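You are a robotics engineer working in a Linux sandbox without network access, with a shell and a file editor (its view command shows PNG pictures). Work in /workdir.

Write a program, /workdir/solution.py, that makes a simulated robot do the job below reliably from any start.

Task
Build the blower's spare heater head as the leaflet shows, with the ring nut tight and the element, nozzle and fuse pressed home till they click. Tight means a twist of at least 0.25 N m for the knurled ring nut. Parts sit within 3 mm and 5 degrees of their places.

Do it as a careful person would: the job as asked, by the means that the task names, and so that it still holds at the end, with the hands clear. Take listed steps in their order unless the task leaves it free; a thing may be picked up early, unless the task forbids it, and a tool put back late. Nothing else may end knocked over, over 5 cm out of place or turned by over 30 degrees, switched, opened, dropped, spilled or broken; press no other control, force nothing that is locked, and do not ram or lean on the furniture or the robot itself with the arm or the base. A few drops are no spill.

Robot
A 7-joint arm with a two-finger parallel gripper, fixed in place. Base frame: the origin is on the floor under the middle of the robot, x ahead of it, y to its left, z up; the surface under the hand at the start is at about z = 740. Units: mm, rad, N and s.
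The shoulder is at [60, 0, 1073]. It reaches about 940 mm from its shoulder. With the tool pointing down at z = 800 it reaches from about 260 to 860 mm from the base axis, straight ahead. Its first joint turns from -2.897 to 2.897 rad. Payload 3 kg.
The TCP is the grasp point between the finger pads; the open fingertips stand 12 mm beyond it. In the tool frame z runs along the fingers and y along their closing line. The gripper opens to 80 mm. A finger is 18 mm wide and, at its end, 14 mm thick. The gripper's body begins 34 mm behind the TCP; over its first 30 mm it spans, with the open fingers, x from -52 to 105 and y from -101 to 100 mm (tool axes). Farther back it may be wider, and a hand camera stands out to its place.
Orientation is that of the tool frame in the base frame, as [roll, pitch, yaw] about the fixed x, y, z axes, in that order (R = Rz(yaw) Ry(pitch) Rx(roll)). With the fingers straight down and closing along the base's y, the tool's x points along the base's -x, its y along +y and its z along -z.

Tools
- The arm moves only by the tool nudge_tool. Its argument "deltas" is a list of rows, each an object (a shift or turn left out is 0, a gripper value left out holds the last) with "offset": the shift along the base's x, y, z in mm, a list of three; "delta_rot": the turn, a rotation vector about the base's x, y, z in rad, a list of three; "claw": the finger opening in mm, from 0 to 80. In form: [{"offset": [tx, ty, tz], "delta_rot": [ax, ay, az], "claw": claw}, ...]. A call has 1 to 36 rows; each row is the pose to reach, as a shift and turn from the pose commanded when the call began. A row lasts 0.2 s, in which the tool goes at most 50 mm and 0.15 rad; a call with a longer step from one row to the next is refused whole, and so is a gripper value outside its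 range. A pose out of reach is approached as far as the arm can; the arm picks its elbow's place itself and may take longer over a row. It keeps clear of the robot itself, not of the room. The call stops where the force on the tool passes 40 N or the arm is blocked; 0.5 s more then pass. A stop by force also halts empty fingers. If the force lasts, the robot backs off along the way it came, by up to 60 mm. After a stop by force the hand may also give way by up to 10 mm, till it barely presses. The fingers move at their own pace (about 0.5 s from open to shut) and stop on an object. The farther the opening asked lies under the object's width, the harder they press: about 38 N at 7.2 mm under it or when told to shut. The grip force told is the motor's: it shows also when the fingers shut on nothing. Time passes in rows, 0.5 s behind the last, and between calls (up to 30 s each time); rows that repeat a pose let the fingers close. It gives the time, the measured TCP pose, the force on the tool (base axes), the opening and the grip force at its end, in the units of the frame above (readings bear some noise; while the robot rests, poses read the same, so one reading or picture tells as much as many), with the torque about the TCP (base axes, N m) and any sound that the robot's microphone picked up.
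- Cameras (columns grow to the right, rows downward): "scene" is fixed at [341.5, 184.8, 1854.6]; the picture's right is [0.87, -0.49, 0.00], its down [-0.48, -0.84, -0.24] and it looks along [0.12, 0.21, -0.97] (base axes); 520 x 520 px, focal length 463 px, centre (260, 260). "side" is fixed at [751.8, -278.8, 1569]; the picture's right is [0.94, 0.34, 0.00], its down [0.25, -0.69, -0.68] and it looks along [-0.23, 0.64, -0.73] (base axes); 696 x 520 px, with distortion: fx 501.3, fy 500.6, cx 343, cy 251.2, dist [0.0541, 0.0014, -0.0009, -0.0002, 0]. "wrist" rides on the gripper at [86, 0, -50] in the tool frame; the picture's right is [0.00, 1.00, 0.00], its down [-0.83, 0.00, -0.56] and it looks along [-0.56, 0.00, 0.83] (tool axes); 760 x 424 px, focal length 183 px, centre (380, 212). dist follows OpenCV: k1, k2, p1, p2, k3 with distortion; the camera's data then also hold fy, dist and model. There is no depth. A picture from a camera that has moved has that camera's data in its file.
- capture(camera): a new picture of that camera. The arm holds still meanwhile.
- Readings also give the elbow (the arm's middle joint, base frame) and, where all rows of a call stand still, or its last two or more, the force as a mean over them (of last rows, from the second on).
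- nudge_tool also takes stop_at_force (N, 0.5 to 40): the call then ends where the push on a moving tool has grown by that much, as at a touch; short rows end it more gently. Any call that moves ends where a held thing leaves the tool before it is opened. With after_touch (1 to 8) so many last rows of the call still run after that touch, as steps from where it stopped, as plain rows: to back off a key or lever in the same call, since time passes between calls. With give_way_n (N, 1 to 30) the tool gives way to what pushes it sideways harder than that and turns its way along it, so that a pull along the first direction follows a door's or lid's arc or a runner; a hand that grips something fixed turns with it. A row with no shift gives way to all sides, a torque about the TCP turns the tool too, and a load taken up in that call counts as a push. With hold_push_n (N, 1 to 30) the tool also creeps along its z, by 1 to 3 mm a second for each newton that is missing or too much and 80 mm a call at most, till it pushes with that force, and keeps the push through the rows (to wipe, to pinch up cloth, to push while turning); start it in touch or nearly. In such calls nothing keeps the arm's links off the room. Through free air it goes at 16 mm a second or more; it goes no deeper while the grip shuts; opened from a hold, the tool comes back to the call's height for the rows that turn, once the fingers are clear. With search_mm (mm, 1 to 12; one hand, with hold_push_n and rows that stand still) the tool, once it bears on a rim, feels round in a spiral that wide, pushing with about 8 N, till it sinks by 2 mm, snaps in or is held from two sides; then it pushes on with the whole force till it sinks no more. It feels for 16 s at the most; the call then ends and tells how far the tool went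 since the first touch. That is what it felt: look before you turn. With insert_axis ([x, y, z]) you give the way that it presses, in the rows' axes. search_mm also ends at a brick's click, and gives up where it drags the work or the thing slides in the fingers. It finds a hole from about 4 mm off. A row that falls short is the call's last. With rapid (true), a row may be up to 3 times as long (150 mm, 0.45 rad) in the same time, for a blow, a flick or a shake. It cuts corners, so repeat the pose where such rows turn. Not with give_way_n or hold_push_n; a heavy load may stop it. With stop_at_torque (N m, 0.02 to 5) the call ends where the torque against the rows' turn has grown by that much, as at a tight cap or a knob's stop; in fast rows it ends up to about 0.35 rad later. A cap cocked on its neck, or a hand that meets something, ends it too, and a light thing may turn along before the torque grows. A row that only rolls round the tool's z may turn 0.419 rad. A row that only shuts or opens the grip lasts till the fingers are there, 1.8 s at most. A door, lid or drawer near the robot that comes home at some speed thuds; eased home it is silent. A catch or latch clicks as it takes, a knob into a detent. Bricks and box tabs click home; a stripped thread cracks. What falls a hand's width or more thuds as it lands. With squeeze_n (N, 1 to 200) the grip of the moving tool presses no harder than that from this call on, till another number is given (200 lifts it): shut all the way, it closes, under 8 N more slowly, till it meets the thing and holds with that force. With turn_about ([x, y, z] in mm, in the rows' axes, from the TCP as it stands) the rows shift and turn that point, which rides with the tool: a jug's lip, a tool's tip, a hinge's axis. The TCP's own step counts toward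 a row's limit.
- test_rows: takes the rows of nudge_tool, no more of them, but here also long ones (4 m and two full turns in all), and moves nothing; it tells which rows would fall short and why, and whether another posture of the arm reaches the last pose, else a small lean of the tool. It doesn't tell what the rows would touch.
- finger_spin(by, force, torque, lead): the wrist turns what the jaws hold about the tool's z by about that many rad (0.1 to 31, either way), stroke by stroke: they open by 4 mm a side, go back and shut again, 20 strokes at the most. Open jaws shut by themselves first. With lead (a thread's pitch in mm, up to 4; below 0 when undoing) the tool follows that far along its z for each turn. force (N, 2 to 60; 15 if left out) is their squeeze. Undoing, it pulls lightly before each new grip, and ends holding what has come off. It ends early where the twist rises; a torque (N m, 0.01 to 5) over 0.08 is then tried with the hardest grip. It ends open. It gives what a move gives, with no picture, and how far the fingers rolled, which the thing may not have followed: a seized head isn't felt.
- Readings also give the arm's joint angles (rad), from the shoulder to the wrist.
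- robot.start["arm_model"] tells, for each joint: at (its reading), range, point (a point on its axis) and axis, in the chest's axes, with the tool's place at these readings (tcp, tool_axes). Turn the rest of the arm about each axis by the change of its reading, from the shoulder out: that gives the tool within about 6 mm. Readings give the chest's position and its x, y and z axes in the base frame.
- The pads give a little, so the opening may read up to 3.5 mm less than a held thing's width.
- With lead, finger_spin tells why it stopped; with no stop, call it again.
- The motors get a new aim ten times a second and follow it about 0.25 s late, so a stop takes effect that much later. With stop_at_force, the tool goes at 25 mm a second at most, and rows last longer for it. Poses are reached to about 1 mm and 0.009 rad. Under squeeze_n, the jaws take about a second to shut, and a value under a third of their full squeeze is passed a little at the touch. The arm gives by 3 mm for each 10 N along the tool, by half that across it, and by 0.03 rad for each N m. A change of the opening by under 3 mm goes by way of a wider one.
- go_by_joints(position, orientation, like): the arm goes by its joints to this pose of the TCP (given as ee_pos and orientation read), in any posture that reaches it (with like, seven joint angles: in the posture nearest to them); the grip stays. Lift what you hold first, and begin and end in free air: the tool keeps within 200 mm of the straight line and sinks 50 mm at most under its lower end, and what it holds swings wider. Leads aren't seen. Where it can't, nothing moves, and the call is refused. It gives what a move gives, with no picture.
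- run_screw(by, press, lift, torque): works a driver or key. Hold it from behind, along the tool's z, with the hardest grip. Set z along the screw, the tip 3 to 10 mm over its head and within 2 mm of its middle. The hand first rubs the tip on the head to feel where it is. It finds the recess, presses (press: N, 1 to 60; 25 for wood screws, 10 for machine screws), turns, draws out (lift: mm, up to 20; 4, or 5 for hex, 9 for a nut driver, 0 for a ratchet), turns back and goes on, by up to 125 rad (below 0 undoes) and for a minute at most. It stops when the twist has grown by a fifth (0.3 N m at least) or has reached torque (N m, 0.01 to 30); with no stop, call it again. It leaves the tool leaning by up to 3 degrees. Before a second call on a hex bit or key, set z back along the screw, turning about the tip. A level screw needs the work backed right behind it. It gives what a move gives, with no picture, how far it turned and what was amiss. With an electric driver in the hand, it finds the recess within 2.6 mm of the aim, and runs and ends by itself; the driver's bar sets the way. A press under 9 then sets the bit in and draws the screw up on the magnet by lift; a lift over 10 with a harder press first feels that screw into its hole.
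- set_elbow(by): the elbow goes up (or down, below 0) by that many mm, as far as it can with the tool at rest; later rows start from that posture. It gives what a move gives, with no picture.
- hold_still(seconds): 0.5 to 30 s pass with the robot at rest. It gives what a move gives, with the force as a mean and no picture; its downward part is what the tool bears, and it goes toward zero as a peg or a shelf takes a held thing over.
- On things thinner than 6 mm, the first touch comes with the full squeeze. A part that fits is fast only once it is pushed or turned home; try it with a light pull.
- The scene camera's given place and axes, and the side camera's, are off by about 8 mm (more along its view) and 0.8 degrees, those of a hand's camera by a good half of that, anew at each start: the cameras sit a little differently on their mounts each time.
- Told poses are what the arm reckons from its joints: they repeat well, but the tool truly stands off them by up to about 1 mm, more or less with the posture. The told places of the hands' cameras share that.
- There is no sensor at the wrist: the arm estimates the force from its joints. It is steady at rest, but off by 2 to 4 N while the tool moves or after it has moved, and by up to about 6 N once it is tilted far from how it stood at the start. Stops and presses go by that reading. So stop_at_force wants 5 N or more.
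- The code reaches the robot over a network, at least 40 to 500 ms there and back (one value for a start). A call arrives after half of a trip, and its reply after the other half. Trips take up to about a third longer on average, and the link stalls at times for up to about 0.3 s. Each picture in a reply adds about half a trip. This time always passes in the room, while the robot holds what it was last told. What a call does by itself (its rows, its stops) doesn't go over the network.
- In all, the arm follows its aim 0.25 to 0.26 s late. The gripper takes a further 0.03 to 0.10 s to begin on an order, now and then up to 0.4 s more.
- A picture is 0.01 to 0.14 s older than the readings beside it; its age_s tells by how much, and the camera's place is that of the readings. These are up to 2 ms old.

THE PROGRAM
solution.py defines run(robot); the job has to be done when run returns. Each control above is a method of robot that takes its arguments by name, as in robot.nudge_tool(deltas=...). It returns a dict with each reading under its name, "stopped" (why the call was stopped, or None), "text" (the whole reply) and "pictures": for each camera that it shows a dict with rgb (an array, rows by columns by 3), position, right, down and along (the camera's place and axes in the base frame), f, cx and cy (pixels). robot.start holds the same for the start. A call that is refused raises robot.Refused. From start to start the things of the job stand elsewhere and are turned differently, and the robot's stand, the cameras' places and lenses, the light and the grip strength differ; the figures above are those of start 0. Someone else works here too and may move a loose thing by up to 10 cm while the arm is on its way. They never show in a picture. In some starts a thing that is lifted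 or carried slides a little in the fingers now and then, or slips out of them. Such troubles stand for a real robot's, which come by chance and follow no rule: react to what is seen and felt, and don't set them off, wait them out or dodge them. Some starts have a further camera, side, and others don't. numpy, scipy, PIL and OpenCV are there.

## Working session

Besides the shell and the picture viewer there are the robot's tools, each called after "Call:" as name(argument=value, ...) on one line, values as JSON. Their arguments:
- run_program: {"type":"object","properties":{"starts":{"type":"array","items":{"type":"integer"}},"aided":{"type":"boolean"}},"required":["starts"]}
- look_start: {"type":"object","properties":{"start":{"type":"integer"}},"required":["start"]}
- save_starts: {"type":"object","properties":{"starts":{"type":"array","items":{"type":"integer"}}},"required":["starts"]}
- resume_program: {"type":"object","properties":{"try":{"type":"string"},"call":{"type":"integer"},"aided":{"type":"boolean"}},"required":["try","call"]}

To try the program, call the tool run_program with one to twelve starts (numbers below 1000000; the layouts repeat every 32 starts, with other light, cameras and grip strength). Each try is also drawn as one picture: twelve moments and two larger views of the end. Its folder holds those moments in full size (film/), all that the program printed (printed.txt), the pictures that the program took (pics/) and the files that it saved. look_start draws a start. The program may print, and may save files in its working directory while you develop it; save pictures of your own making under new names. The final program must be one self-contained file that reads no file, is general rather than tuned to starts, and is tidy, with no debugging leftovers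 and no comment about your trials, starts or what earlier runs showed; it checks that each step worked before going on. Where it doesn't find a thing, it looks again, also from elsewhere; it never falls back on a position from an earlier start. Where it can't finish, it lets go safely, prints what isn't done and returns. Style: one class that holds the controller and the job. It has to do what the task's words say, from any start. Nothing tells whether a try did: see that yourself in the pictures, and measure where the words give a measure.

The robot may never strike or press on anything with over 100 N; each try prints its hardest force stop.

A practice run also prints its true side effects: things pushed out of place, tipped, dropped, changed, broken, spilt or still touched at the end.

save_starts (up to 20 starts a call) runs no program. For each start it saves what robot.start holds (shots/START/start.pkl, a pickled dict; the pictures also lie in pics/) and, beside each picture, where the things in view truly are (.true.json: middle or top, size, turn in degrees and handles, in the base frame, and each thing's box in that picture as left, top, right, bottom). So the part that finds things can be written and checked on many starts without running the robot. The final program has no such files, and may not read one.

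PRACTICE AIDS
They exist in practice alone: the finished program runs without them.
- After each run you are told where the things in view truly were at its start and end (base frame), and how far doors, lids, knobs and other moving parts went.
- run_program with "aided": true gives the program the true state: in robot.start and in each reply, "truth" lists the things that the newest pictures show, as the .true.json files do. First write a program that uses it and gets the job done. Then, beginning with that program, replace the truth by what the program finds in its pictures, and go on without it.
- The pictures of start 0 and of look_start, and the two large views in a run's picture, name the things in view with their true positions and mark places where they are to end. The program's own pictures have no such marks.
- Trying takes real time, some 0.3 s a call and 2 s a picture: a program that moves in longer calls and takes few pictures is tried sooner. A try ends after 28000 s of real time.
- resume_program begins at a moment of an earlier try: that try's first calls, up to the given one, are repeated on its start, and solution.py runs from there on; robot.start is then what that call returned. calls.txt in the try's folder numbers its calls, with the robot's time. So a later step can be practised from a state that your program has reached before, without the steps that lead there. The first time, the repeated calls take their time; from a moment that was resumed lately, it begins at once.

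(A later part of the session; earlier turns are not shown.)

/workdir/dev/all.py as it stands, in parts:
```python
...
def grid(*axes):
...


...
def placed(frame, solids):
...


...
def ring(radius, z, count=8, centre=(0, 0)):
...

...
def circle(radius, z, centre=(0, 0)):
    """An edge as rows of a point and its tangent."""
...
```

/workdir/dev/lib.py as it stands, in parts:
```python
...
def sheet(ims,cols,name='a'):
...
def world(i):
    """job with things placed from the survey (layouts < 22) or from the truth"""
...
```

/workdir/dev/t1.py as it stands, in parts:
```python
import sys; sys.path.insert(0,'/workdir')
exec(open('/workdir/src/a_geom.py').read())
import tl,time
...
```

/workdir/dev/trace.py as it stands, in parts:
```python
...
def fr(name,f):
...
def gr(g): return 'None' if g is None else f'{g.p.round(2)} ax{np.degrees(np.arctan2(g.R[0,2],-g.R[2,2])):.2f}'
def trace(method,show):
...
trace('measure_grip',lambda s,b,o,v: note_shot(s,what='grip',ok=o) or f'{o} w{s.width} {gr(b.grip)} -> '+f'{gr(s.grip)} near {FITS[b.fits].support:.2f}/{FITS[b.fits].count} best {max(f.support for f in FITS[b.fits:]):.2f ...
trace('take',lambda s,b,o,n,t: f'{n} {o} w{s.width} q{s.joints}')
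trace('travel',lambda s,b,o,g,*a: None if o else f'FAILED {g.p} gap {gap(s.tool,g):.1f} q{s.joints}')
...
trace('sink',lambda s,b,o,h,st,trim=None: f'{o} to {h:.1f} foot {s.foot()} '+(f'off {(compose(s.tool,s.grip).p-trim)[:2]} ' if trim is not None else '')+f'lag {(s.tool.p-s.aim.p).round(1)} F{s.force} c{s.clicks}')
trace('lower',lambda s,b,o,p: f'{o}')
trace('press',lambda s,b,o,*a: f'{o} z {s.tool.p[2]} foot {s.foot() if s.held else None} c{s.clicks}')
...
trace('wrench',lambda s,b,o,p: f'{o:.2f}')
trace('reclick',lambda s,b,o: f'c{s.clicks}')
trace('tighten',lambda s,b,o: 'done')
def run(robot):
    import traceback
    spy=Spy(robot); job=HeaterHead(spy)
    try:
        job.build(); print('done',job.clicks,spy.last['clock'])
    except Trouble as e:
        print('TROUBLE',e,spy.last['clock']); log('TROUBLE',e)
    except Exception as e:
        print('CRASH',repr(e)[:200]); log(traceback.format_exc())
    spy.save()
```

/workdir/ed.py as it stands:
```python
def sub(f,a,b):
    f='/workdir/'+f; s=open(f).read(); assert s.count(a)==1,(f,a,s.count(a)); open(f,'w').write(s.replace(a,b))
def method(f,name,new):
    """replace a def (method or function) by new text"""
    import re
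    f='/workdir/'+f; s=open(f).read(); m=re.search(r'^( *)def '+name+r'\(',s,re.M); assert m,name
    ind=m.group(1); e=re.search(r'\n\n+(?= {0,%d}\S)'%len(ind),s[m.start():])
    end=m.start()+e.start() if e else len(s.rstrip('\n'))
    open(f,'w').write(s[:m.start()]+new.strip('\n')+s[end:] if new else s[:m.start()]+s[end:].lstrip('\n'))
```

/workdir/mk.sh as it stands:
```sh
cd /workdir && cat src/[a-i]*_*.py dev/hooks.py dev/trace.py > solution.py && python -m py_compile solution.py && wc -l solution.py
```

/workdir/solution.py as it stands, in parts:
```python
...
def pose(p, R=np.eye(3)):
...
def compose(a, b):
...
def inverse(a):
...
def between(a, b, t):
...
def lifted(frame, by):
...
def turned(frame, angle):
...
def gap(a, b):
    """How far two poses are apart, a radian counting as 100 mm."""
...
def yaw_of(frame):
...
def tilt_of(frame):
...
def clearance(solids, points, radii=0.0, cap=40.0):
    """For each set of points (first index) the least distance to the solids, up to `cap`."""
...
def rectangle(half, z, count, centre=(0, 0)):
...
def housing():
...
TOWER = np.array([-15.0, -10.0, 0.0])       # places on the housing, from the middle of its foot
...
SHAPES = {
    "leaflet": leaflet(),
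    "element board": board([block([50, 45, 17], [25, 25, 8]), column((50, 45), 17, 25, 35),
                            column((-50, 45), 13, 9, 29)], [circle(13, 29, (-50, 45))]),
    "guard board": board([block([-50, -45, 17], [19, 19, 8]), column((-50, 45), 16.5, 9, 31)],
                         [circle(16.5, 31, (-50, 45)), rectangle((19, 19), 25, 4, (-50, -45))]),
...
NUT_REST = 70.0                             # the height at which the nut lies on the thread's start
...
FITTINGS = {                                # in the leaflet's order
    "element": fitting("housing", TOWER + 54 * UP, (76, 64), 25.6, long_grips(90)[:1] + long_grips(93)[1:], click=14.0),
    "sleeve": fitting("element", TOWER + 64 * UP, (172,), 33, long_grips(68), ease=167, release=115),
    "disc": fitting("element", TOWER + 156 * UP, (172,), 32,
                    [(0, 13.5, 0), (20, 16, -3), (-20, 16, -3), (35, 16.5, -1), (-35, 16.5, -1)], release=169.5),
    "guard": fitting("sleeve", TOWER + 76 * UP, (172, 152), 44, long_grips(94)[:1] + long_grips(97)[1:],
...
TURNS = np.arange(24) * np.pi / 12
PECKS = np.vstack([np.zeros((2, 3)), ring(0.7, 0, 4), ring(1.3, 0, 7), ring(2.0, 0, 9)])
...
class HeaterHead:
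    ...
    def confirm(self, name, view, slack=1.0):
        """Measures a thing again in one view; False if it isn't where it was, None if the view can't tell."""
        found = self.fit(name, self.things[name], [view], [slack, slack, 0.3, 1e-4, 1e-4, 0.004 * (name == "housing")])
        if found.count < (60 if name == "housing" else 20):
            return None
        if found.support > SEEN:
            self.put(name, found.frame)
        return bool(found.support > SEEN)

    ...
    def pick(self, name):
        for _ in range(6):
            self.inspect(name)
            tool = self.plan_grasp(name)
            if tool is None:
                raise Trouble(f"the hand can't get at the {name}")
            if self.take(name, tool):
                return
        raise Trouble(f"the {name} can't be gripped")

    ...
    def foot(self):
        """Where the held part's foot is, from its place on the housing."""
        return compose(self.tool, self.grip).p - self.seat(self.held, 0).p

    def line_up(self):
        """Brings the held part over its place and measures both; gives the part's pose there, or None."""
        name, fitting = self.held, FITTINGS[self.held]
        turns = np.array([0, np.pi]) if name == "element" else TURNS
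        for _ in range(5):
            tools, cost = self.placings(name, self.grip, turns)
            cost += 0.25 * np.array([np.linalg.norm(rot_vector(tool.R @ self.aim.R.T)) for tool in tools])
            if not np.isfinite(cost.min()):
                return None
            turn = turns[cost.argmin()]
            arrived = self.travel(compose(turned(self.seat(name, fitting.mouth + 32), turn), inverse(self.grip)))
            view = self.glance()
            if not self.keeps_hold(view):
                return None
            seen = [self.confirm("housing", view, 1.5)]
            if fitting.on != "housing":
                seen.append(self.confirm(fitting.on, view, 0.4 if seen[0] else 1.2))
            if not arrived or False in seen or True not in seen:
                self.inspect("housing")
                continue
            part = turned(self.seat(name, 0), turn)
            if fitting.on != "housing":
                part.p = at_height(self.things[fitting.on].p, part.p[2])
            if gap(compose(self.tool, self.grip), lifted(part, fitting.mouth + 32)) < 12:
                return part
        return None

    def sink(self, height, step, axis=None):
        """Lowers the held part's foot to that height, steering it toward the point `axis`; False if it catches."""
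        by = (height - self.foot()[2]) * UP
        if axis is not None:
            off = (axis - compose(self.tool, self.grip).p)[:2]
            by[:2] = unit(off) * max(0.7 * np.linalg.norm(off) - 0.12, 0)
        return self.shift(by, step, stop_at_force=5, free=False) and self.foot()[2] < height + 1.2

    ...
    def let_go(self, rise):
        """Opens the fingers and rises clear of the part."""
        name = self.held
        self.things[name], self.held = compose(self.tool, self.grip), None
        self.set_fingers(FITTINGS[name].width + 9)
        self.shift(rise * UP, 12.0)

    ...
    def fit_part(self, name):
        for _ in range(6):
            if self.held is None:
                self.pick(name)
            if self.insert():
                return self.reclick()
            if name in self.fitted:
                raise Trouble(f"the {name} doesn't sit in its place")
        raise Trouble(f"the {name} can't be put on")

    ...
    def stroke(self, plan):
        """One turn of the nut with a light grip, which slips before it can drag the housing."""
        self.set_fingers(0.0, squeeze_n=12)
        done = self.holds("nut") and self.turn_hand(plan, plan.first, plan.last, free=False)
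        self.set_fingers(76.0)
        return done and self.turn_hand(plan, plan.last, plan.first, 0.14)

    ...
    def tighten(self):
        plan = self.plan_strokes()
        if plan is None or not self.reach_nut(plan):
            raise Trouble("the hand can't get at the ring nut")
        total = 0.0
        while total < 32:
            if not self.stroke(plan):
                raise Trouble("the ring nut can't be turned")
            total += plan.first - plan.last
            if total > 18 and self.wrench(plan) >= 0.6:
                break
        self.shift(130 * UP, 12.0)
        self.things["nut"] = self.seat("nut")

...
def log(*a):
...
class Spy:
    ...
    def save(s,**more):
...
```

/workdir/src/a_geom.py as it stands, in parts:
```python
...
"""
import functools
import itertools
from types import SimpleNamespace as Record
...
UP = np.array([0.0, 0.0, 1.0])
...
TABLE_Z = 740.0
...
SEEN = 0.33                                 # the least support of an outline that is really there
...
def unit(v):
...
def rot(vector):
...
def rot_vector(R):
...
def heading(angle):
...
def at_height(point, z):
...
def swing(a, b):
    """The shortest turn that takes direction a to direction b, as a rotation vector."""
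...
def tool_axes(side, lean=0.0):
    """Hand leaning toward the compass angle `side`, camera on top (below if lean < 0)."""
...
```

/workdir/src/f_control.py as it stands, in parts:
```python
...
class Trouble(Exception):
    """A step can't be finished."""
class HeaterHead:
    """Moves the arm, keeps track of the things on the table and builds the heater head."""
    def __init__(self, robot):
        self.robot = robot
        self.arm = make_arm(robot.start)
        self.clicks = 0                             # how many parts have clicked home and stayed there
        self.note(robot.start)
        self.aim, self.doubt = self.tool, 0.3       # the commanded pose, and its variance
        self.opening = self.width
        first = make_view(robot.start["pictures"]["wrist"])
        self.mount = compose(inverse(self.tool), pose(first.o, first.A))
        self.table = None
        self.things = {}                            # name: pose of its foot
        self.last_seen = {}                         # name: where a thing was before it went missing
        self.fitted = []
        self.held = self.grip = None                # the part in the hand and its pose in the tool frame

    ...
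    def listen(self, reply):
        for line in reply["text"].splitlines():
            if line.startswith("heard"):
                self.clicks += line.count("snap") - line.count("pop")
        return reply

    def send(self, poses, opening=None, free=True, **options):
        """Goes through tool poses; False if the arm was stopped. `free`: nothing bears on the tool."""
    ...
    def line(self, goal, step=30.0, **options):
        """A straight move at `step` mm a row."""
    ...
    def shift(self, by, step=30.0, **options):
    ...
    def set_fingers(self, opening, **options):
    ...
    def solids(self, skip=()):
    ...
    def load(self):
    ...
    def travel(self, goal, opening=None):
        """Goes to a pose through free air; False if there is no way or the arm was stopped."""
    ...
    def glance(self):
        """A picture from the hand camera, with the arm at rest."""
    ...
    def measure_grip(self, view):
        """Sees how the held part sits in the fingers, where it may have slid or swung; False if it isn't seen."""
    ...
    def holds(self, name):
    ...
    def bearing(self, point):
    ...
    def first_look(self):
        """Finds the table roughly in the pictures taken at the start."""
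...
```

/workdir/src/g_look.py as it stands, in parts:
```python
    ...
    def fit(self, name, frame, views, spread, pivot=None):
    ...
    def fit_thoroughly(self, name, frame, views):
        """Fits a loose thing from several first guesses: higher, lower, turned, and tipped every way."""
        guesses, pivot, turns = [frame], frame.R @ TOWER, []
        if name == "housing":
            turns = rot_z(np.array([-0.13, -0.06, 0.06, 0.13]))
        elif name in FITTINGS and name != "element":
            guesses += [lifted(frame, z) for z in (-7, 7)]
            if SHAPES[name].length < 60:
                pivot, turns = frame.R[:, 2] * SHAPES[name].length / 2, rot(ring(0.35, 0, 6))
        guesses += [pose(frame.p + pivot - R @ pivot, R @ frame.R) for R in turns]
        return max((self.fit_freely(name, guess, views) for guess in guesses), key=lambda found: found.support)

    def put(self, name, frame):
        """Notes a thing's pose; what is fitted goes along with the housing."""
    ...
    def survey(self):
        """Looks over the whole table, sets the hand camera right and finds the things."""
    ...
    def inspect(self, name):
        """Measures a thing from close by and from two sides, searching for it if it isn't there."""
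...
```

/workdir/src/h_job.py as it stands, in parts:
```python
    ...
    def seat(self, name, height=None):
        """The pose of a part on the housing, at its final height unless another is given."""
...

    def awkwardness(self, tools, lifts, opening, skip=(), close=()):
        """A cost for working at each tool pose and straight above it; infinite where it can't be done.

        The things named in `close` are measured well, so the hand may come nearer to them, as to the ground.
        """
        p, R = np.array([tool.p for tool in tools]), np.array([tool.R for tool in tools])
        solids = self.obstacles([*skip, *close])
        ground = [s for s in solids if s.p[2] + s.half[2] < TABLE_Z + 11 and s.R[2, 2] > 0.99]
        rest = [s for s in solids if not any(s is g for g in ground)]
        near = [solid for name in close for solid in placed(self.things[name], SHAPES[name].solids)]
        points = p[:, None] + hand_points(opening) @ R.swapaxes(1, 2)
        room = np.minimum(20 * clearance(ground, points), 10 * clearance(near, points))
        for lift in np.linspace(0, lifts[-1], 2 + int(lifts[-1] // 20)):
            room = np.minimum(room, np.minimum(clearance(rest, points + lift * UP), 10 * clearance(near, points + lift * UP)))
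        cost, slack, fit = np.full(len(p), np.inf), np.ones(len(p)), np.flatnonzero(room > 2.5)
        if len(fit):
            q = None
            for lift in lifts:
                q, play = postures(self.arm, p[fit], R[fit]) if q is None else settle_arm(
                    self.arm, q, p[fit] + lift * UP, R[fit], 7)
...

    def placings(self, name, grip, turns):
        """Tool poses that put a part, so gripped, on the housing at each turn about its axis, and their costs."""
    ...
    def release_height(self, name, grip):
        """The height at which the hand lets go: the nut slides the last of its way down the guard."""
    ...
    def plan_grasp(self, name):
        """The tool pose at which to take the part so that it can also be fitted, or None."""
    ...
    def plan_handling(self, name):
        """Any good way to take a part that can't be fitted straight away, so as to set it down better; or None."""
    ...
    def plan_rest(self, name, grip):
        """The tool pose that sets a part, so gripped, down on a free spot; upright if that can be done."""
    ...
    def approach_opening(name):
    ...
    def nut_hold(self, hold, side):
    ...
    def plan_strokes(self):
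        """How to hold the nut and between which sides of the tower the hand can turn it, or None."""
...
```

```bash
cd /workdir && cat > src/i_work.py <<'EOF'

    # ---- taking parts and setting them down

    def confirm(self, name, view, slack=1.0):
        """Measures a thing again in one view; False if it isn't where it was, None if the view can't tell."""
        found = self.fit(name, self.things[name], [view], [slack, slack, 0.1, 1e-4, 1e-4, 0.004 * (name == "housing")])
        if found.count < (35 if name == "housing" else 20):
            return None
        if found.support > SEEN:
            self.put(name, found.frame)
        return bool(found.support > SEEN)

    def confirm_stack(self, top, view):
        """Measures the housing and a part on it again in one view; False unless that bears their place out."""
        seen = [self.confirm("housing", view, 1.5)]
        if top != "housing":
            seen.append(self.confirm(top, view, 0.4 if seen[0] else 1.5))
        if seen == [None, True]:
            measured = self.things[top]
            self.put("housing", pose(self.things["housing"].p + (measured.p - self.seat(top).p) * [1, 1, 0],
                                     self.things["housing"].R))
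            self.things[top] = measured
        return True in seen and False not in seen

    def take(self, name, grasp):
        """Grips a part and lifts it, unless it has moved or is missed."""
        hand, opening = compose(inverse(grasp.frame), grasp.tool), self.approach_opening(name)
        self.things[name] = grasp.frame
        rise = 60.0
        if self.on_stack(name, grasp.frame):
            rise = max(rise, self.seat(name, FITTINGS[name].mouth + 25).p[2] - grasp.frame.p[2])
        if not self.travel(lifted(grasp.tool, rise), opening) or self.confirm(name, self.glance()) is False:
            return
        tool = compose(self.things[name], hand)
        self.line(lifted(tool, rise))
        if self.line(tool, 5.0, stop_at_force=7):
            self.set_fingers(0.0, squeeze_n=200)
        if not self.holds(name):
            self.set_fingers(opening)
            self.shift(rise * UP, 10.0)
            return
        grip = compose(inverse(self.tool), self.things[name])
        axis = unit(grip.R[:, 2] * [1, 0, 1])
        self.held, self.grip = name, pose(grip.p * [1, 0, 1], rot(swing(grip.R[:, 2], axis)) @ grip.R)
        del self.things[name]
        self.shift(rise * UP, 6.0)
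        self.keeps_hold(self.glance())

    def keeps_hold(self, view):
        """Measures how the held part sits in the fingers, or notes that it is gone."""
        if self.width > 5:
            self.measure_grip(view)
            return True
        self.note_loss()
        return False

    def note_loss(self):
        """The part has left the fingers: it is to be looked for below them."""
        name, frame, self.held = self.held, compose(self.tool, self.grip), None
        self.last_seen[name] = frame.p
        if self.on_stack(name, frame):
            self.things[name] = self.resting(name)
        self.set_fingers(self.approach_opening(name))

    def let_go(self, rise):
        """Opens the fingers and rises clear of the part."""
        name = self.held
        self.shift(max(self.tool.p[2] - self.aim.p[2] - 0.5, 0) * UP, free=False)
        self.things[name], self.held = compose(self.tool, self.grip), None
        self.set_fingers(FITTINGS[name].width + 9)
        self.shift(rise * UP, 12.0)

    def set_down(self):
        """Puts the held part down on a free spot."""
        for _ in range(3):
            rest = self.plan_rest(self.held, self.grip)
            if not np.isfinite(rest.cost):
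                break
            arrived = self.travel(lifted(rest.tool, 45))
            if not self.keeps_hold(self.glance()):
                return
            if arrived:
                lowest = (self.load() @ self.tool.R[2]).min() + self.tool.p[2]
                self.shift((TABLE_Z + 6 - lowest) * UP, 5.0, stop_at_force=6, free=False)
                self.shift(-8 * UP, 1.0, stop_at_force=5, free=False)
                return self.let_go(60.0)
        raise Trouble(f"the {self.held} can't be set down")

    # ---- putting parts on

    def foot(self):
        """Where the held part's foot is, from its place on the housing."""
        return compose(self.tool, self.grip).p - self.seat(self.held, 0).p

    def line_up(self):
        """Brings the held part over its place and measures both; gives the part's pose there, or None."""
        name, fitting = self.held, FITTINGS[self.held]
        turns, inspected = self.turns(name), False
        for _ in range(5):
            tools, cost = self.placings(name, self.grip, turns)
            cost += 0.25 * np.array([np.linalg.norm(rot_vector(tool.R @ self.aim.R.T)) for tool in tools])
            if not np.isfinite(cost.min()):
                return None
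            turn = turns[cost.argmin()]
            arrived = self.travel(compose(turned(self.seat(name, fitting.mouth + 32), turn), inverse(self.grip)))
            view = self.glance()
            if not self.keeps_hold(view):
                return None
            if arrived and (self.confirm_stack(fitting.on, view) or inspected):
                part = turned(self.seat(name, 0), turn)
                if fitting.on != "housing":
                    part.p = at_height(self.things[fitting.on].p, part.p[2])
                if gap(compose(self.tool, self.grip), lifted(part, fitting.mouth + 32)) < 12:
                    return part
            else:
                self.inspect("housing")
                inspected = True
        return None

    def sink(self, height, step, axis=None):
        """Lowers the held part's foot to that height, steering it toward the point `axis`; False if it catches."""
        by = (height - self.foot()[2]) * UP
        if axis is not None:
            off = (axis - compose(self.tool, self.grip).p)[:2]
            by[:2] = unit(off) * max(0.7 * np.linalg.norm(off) - 0.12, 0)
        return self.shift(by, step, stop_at_force=5, free=False) and self.foot()[2] < height + 1.2

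    def feed(self, part):
        """Feeds the held part down as far as a firm grip takes it, feeling round where it catches; False if it sticks."""
        name, fitting, snaps = self.held, FITTINGS[self.held], self.snaps
        end = fitting.firm or self.release_height(name, self.grip)
        self.line(compose(lifted(part, fitting.mouth + 14), inverse(self.grip)), 5.0, stop_at_force=8)
        pecks, offset = iter(PECKS), np.zeros(3)
        while self.foot()[2] > end + 1.2 and self.holds(name) and not (fitting.click and self.snaps > snaps):
            if not self.sink(max(self.foot()[2] - 4, end), 1.0, part.p + offset):
                before, offset = offset, next(pecks, None)
                if offset is None:
                    return False
                self.shift(at_height(offset - before, self.tool.p[2] - self.aim.p[2] + 2), 2.0)
        return self.holds(name)

    def press(self, force, way):
        """Pushes down in small steps, no harder than `force` and no farther than `way`; True if something clicks."""
        snaps, end = self.snaps, self.tool.p[2] - way
        while self.snaps == snaps and self.tool.p[2] - self.aim.p[2] < force / 2.5 and self.tool.p[2] > end:
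            self.shift(-UP, free=False)
        self.shift(-UP, free=False)
        return self.snaps > snaps

    def insert(self):
        """Puts the held part on the housing; True if it is seen to have gone home."""
        name, fitting, snaps = self.held, FITTINGS[self.held], self.snaps
        part = self.line_up()
        if part is None:
            return False
        done = self.feed(part)
        if done and fitting.click:
            done = self.snaps > snaps or self.press(fitting.click, self.foot()[2] - fitting.seat.p[2] + 4)
        elif done and fitting.release < fitting.firm:
            self.set_fingers(0.0, squeeze_n=2)
            if self.sink(fitting.firm - 20, 1.5):
                self.sink(fitting.release, 3.0)
        rise = fitting.mouth + 25 - self.foot()[2]
        if not done:
            if not self.holds(name):
                self.note_loss()
            self.shift(rise * UP, 4.0, free=False)
            return False
        self.let_go(rise)
        self.things[name] = self.resting(name)
        view = self.glance()
        self.confirm("housing", view)
        return bool(self.confirm(name, view, 0.6))

    def clicks_missing(self, *more):
        return sum(FITTINGS[name].click > 0 for name in [*self.fitted, *more]) - self.snaps + self.pops

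    def is_home(self, name):
        """Whether a part, as last measured, lies in its place."""
        off, fitting = self.things[name].p - self.resting(name).p, FITTINGS[name]
        return (np.hypot(*off[:2]) < 3 and abs(off[2]) < 2.5 and tilt_of(self.things[name]) < 0.08
                and not (fitting.click and self.clicks_missing(name) > 0))

    def poke(self, name):
        """Presses a fitted part home again with a fingertip."""
        top, options = self.seat(name).p + SHAPES[name].length * UP, []
        for lean, opening, tip in (((0.7, 0.0, (-9, 0, 12)), (-0.6, 0.0, (9, 0, 12))) if name == "fuse" else
                                   ((0.0, 60.0, (0, 39.5, 12)),)):
            options += [pose(top - R @ tip, R) for R in (tool_axes(side, lean) for side in TURNS)]
        inside = ["guard"] * (name == "element")
        cost = self.awkwardness([lifted(tool, 4) for tool in options], (0, 45), opening, skip=inside,
                                close=[part for part in ["housing", *self.fitted] if part not in inside])
        if np.isfinite(cost.min()):
            hand = compose(inverse(self.things["housing"]), options[cost.argmin()])
            if self.travel(lifted(options[cost.argmin()], 45), opening) and self.confirm("housing", self.glance()):
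                self.line(lifted(compose(self.things["housing"], hand), 5), 3.0, stop_at_force=5)
                self.press(FITTINGS[name].click, 9.0)
                self.shift(45 * UP, 5.0)

    def secure(self):
        """Presses home again whatever was heard to come loose."""
        within_reach = [name for name in self.fitted if FITTINGS[name].click and (name != "element" or "nozzle" not in self.fitted)]
        for name in within_reach[::-1] * 2:
            if self.clicks_missing() > 0:
                self.poke(name)
        if self.clicks_missing() > 0:
            raise Trouble("a part has come loose and can't be pressed home again")

    def fit_part(self, name):
        """Takes a part and puts it on, gripping it anew or finding it again as often as that needs."""
        failures = 0
        for _ in range(16):
            if self.held is None:
                self.inspect(name)
                if self.is_home(name):
                    break
                grasp = self.plan_grasp(name) or self.plan_handling(name)
                if grasp is None:
                    raise Trouble(f"the hand can't get at the {name}")
                self.take(name, grasp)
                failures = 0
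            elif not np.isfinite(self.placings(name, self.grip, self.turns(name))[1].min()) or (
                    failures >= 2 and name != "element"):
                self.set_down()
            elif self.insert():
                break
            else:
                failures += 1
        else:
            raise Trouble(f"the {name} can't be put on")
        self.things[name] = self.resting(name)
        self.fitted.append(name)
        self.secure()

    # ---- the ring nut

    def nut_hand(self, plan, side):
        """The hand's pose at that side of a stroke, which follows the thread."""
        return lifted(self.nut_hold(plan.hold, side), (side - plan.last) / np.pi)

    def turn_hand(self, plan, start, end, step=0.12, **options):
        sides = np.linspace(start, end, 2 + int(abs(end - start) / step))[1:]
        return self.send([self.nut_hand(plan, side) for side in [*sides, end]], **options)

    def stroke(self, plan):
        """One turn of the nut with a light grip, which slips before it can drag the housing."""
        self.set_fingers(0.0, squeeze_n=12)
        done = self.holds("nut") and self.turn_hand(plan, plan.first, plan.last, free=False)
        self.set_fingers(76.0)
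        return done and self.turn_hand(plan, plan.last, plan.first, 0.14)

    def wrench(self, plan):
        """A short twist with a hard grip, bearing down on the housing; gives the most torque that the nut took.

        The torque shows in how far the arm lags behind its aim.
        """
        self.set_fingers(0.0, squeeze_n=200)
        height, start, side, torques = self.aim.p[2] - 2.5, self.tool, plan.first, []
        self.shift(-2.5 * UP, free=False)
        for side in np.arange(plan.first - 0.03, max(plan.first - 0.13, plan.last - 0.01), -0.03):
            goal = self.nut_hold(plan.hold, side)
            self.line(pose(at_height(goal.p, height), goal.R), free=False)
            torques.append((plan.first - side + rot_vector(self.tool.R @ start.R.T)[2] - 0.006) / 0.03)
            if not 0.15 < torques[-1] < 0.6:
                break
        self.shift(2.5 * UP, free=False)
        self.set_fingers(76.0)
        self.turn_hand(plan, side, plan.first)
        return max(torques)

    def reach_nut(self, plan):
        """Brings the open fingers down round the nut; False if the housing isn't where it was."""
        if not self.travel(lifted(self.nut_hand(plan, plan.first), 130), 76.0):
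            return False
        for height in (12, 0):
            if not (self.confirm_stack("guard", self.glance())
                    and self.line(lifted(self.nut_hand(plan, plan.first), height), 5.0, stop_at_force=8)):
                return False
        return True

    def run_down(self, plan):
        """Turns the nut down its thread till it takes a firm twist; False if it doesn't."""
        left = np.pi * (self.things["nut"].p[2] - self.seat("nut").p[2])
        while left > -10 and self.stroke(plan):
            left -= plan.first - plan.last
            if left < 1 and self.wrench(plan) > 0.4:
                return True
        return False

    def tighten(self):
        """Screws the nut down, and makes sure by feel and by its height that it is tight."""
        for _ in range(4):
            plan = self.plan_strokes()
            if plan is None:
                raise Trouble("the hand can't get at the ring nut")
            firm = self.reach_nut(plan) and self.run_down(plan)
            self.shift(max(self.seat("nut").p[2] + 150 - self.aim.p[2], 0) * UP, 12.0)
            self.confirm("guard", self.glance(), 3.0)
            self.follow_part("guard")
            height = self.height_of("nut", self.inspect("housing"))
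            self.things["nut"] = self.seat("nut", height or NUT_REST)
            self.secure()
            if firm and height and height < FITTINGS["nut"].seat.p[2] + 1.5:
                return
        raise Trouble("the ring nut can't be tightened")

    # ---- the job

    def move_housing(self, goal):
        """Slides the bare housing to that pose by its neck."""
        hands = [pose(TOWER + 70 * UP, tool_axes(side)) for side in TURNS]
        cost = sum(self.awkwardness([compose(frame, hand) for hand in hands], (0, 60), 64.0, skip=["housing"])
                   for frame in (self.things["housing"], goal))
        hand = hands[cost.argmin()]
        if not (np.isfinite(cost.min()) and self.travel(lifted(compose(self.things["housing"], hand), 60), 64.0)
                and self.confirm("housing", self.glance(), 1.5)):
            return
        if self.line(compose(self.things["housing"], hand), 5.0, stop_at_force=7):
            self.set_fingers(0.0, squeeze_n=200)
            self.shift(2 * UP, free=False)
            self.line(lifted(compose(goal, hand), 2), 2.0, free=False)
            self.put("housing", compose(pose(at_height(self.tool.p, self.aim.p[2] - 2), self.tool.R), inverse(hand)))
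            self.shift(-2 * UP, free=False)
            self.set_fingers(64.0)
        self.shift(60 * UP, 10.0)

    def arrange_housing(self):
        """Draws the housing a little nearer or turns it a little if the hand couldn't work at it as it stands."""
        goal = self.plan_housing()
        for _ in range(2) if goal else ():
            self.move_housing(goal)
            self.inspect("housing")
            if not 9 < gap(self.things["housing"], goal) < 65:
                return

    def check(self):
        """A last look, which also takes the hand clear."""
        views = self.inspect("housing")
        for name in ("nut", "nozzle", "fuse"):
            height = self.height_of(name, views)
            if height and abs(height - FITTINGS[name].seat.p[2]) > 3:
                raise Trouble(f"the {name} isn't in its place")
        self.secure()

    def build(self):
        self.first_look()
        self.survey()
        self.arrange_housing()
        for name in FITTINGS:
            self.fit_part(name)
            self.done.append(name)
            if name == "nut":
                self.tighten()
                self.done.append("tightening")
        self.check()
        self.done.append("last check")

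    def withdraw(self):
        """Sets down what is held, opens the hand and takes it up out of the way."""
        with contextlib.suppress(Trouble, self.robot.Refused):
            if self.held is not None:
                self.set_down()
            self.set_fingers(max(self.opening, self.width))
            self.travel(lifted(self.aim, np.clip(1050 - self.aim.p[2], 0, 150)))

    def work(self):
        try:
            self.build()
            print("The heater head is built.")
        except (Trouble, self.robot.Refused) as trouble:
            self.withdraw()
            left = [step for step in (*FITTINGS, "tightening", "last check") if step not in self.done]
            print(f"Stopped because {trouble}. Not done: {', '.join(left)}.")
EOF
cat > src/z_run.py <<'EOF'


def run(robot):
    HeaterHead(robot).work()
EOF
cat > /tmp/p3.py <<'EOF'
from ed import *
sub('src/a_geom.py','import functools\n','import contextlib\nimport copy\nimport functools\n')
sub('src/f_control.py','''        self.clicks = 0                             # how many parts have clicked home and stayed there
''','''        self.snaps = self.pops = 0                  # how often a part was heard to click home, or to come loose
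''')
sub('src/f_control.py','''        self.fitted = []
''','''        self.fitted, self.done = [], []             # the parts on the housing, and the steps that are finished
''')
sub('src/f_control.py','''                self.clicks += line.count("snap") - line.count("pop")
''','''                self.snaps += line.count("snap")
                self.pops += line.count("pop")
''')
sub('src/i_work.py','''            measured = self.things[top]
            self.put("housing", pose(self.things["housing"].p + (measured.p - self.seat(top).p) * [1, 1, 0],
                                     self.things["housing"].R))
            self.things[top] = measured
        return True in seen and False not in seen
''','''            self.follow_part(top)
        return True in seen and False not in seen

    def follow_part(self, name):
        """Shifts the housing to where a part on it has just been measured."""
        measured, base = self.things[name], self.things["housing"]
        self.put("housing", pose(base.p + (measured.p - self.seat(name).p) * [1, 1, 0], base.R))
        self.things[name] = measured

    def height_of(self, name, views):
        """The height of a fitted part's foot on the housing, or None if the views don't show it."""
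        found = max((self.fit(name, lifted(self.seat(name), by), views, [0.5, 0.5, 2, 1e-4, 1e-4, 1e-4]) for by in (0, 5)),
                    key=lambda other: other.support)
        return found.frame.p[2] - self.things["housing"].p[2] if found.support > SEEN else None
''')
sub('src/h_job.py','''    def awkwardness(''','''    def resting(self, name):
        """Where a part comes to rest when it is put on: the nut stops at the start of its thread."""
        return self.seat(name, NUT_REST if name == "nut" else None)

    def on_stack(self, name, frame):
        """Whether a part with that pose is in line with its place on the housing."""
        return "housing" in self.things and np.linalg.norm((frame.p - self.seat(name).p)[:2]) < 9

    @staticmethod
    def turns(name):
        """The turns about its axis at which a part fits: the element's two pins allow only two."""
        return np.array([0, np.pi]) if name == "element" else TURNS

    def awkwardness(''')
open('src/h_job.py','a').write('''
    def workability(self, frame):
        """A cost for turning the nut and fitting the fuse if the housing stood at that pose."""
        trial = copy.copy(self)
        trial.things = {name: place for name, place in self.things.items() if name not in FITTINGS}
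        trial.things["housing"], trial.fitted = frame, ["guard", "nut", "nozzle"]
        trial.things["guard"] = trial.seat("guard")
        plan = trial.plan_strokes()
        cost = 20.0 if plan is None else 1 / (plan.first - plan.last)
        trial.things.update({name: trial.seat(name) for name in trial.fitted})
        for _ in range(2):
            cost += min(10.0, *(trial.placings("fuse", inverse(hand), TURNS)[1].min() for hand in FITTINGS["fuse"].hands[:6]))
            trial.put("housing", turned(trial.things["housing"], -0.08))
        return cost

    def plan_housing(self):
        """A better pose for the housing within a small shift and turn, or None if it will do as it stands."""
        frame, best = self.things["housing"], None
        least = self.workability(frame) - 2
        rim = np.vstack([rectangle((78, 68), z, 8)[:, :3] for z in (4, 12)])
        for pull, turn in ((36, 0), (0, -0.3), (0, 0.35), (36, -0.3), (36, 0.35)) if least > 2.5 else ():
            goal = turned(pose(frame.p - pull * heading(self.bearing(frame.p)), frame.R), turn)
            swept = np.array([place.p + rim @ place.R.T for place in (between(frame, goal, t) for t in (0.5, 1))])
            if clearance(self.solids(["housing"]), swept).min() > 3:
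                cost = self.workability(goal) + 0.3 * (turn != 0)
                if cost < least:
                    best, least = goal, cost
        return best
''')
sub('src/g_look.py','''            guesses += [lifted(frame, z) for z in (-7, 7)]
''','''            highest = FITTINGS[name].mouth - FITTINGS[name].seat.p[2] if self.on_stack(name, frame) else 0
            guesses += [lifted(frame, z) for z in (-7, *np.arange(7, highest + 8, 7))]
''')
t=open('dev/trace.py').read()
t=t.replace("trace('take',lambda s,b,o,n,t: f'{n} {o} w{s.width} q{s.joints}')","trace('take',lambda s,b,o,n,t: f'{n} {s.held is not None} c{t.cost:.1f} w{s.width} q{s.joints}')")
t=t.replace("trace('lower',","trace('feed',").replace("trace('reclick',lambda s,b,o: f'c{s.clicks}')","trace('poke',lambda s,b,o,n: f'{n} c{s.clicks}')\ntrace('set_down',lambda s,b,o: fr(b.held,s.things[b.held]) if b.held in s.things else 'lost')\ntrace('note_loss',lambda s,b,o: f'{b.held} at {s.tool.p}')\ntrace('move_housing',lambda s,b,o,g: fr('housing',g)+' got '+fr('housing',s.things['housing']))\ntrace('height_of',lambda s,b,o,n,v: f'{n} {o and round(o,1)}')\ntrace('swing_joints',lambda s,b,o,*a: f'{o} q{s.joints}')\ntrace('plan_handling',lambda s,b,o,n: o and f'{n} {gr(compose(inverse(o.tool),o.frame))} c{o.cost:.1f}')\nHeaterHead.clicks=property(lambda s: s.snaps-s.pops)")
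a=t.index('    try:\n        job.build()')
t=t[:a]+'''    try:
        job.work(); log('END',job.done); print(round(spy.last['clock']),'s')
    except Exception as e:
        print('CRASH',repr(e)[:200]); log(traceback.format_exc())
    spy.save()
'''
open('dev/trace.py','w').write(t)
EOF
python /tmp/p3.py && sh mk.sh && python -m pyflakes solution.py 2>/dev/null | head; cat dev/fake.py; cat > dev/t24.py <<'EOF'
exec(open('/workdir/dev/lib.py').read())
for i in map(int,sys.argv[1:]):
    job=world(i); t0=time.time(); w=job.workability(job.things['housing']); g=job.plan_housing()
    print(i,f'{w:.1f}',g and (g.p-job.things['housing'].p,np.degrees(yaw_of(g)-yaw_of(job.things['housing'])).round()),f'{time.time()-t0:.0f}s',end='; ')
EOF
export OMP_NUM_THREADS=1; python dev/t24.py 2 30 25 31 24 9 > /tmp/a.txt & python dev/t24.py 19 16 17 12 29 18 1; wait; cat /tmp/a.txt
```

```text
1900 solution.py
"""kinematic stand-in for the robot, to catch errors before a real run"""
import sys; sys.path.insert(0,'/workdir')
import tl,numpy as np
from scipy.spatial.transform import Rotation
class Fake:
    class Refused(Exception): pass
    def __init__(s,i,ns):
        s.start=tl.start(i); s.ns=ns; s.arm=ns['make_arm'](s.start); s.q=np.array(s.start['joint angles']); s.p=np.array(s.start['ee_pos']); s.R=Rotation.from_euler('xyz',s.start['orientation']).as_matrix(); s.t=0; s.w=80.
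    def reply(s): return dict(ee_pos=s.p.tolist(),orientation=Rotation.from_matrix(s.R).as_euler('xyz').tolist(),wrist_force=[0,0,0],ft_torque=[0,0,0],width=s.w,text='',stopped=None,clock=s.t,**{'joint angles':s.q.tolist()})
    def nudge_tool(s,deltas,**kw):
        assert 1<=len(deltas)<=36
        p0,R0=s.p,s.R
        for r in deltas:
            p=p0+r['offset']; R=Rotation.from_rotvec(r['delta_rot']).as_matrix()@R0
            assert np.linalg.norm(p-s.p)<=50 and Rotation.from_matrix(R@s.R.T).magnitude()<=0.15,(p-s.p,Rotation.from_matrix(R@s.R.T).magnitude())
            q,m=s.ns['solve_arm'](s.arm,s.q[None],p[None],R[None],4); assert m[0]<4,m
            s.q=q[0]; s.p,s.R=p,R; s.t+=.2; s.w=r.get('claw',s.w)
        s.t+=.7
        return s.reply()
    def hold_still(s,seconds): s.t+=seconds; return s.reply()
    def capture(s,camera): return dict(pictures={camera:s.start['pictures'][camera]},text='')
if __name__=='__main__':
    import os; ns={}; exec(compile(open('/workdir/solution.py').read(),'/workdir/solution.py','exec'),ns); os.chdir('/tmp')
    for i in map(int,sys.argv[1:]): ns['run'](Fake(i,ns))
19 0.7 None 7s; 16 0.8 None 8s; 17 0.8 None 7s; 12 0.7 None 7s; 29 0.8 None 7s; 18 0.8 None 7s; 1 0.7 None 7s; 2 20.7 None 6s; 30 20.8 (array([-27.78, -22.9 ,   0.  ]), np.float64(20.0)) 25s; 25 8.0 None 8s; 31 1.3 None 8s; 24 0.9 None 7s; 9 0.9 None 6s; 
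```

```bash
cd /workdir && cat > dev/t25.py <<'EOF'
exec(open('/workdir/dev/lib.py').read())
ims=[]
for i in map(int,sys.argv[1:]):
    job=world(i); im=np.full((460,460,3),255,np.uint8)
    P=grid(np.arange(460)*2.5-50,np.arange(460)*2.5-300)[:,::1]; P=np.c_[P,np.full(len(P),744)]
    def px(p): return (int(459-(p[1]+300)/2.5),int(459-(p[0]+50)/2.5))
    def poly(pts,c): cv2.polylines(im,[cv2.convexHull(np.array([px(p) for p in pts]))],True,c,1,cv2.LINE_AA)
    poly(grid((-400,400),(-600,600),[0])@job.table.R.T+job.table.p,(0,0,0))
    for n,f in job.things.items():
        for s in placed(f,SHAPES[n].solids):
            poly((np.vstack([ring(1,z,16) for z in (-1,1)]) if s.round else grid(*[(-1,1)]*3))*s.half@s.R.T+s.p,(0,120,0) if 'board' in n else (200,0,0))
        cv2.putText(im,n[:6],px(f.p),0,.35,(0,0,200))
    cv2.circle(im,px([60,0]),4,(0,0,0),-1); cv2.putText(im,str(i),(5,20),0,.7,(0,0,0)); ims.append(im)
sheet(ims,2)
EOF
python dev/t25.py 2 25 23 30
```

```text
(no output)
```

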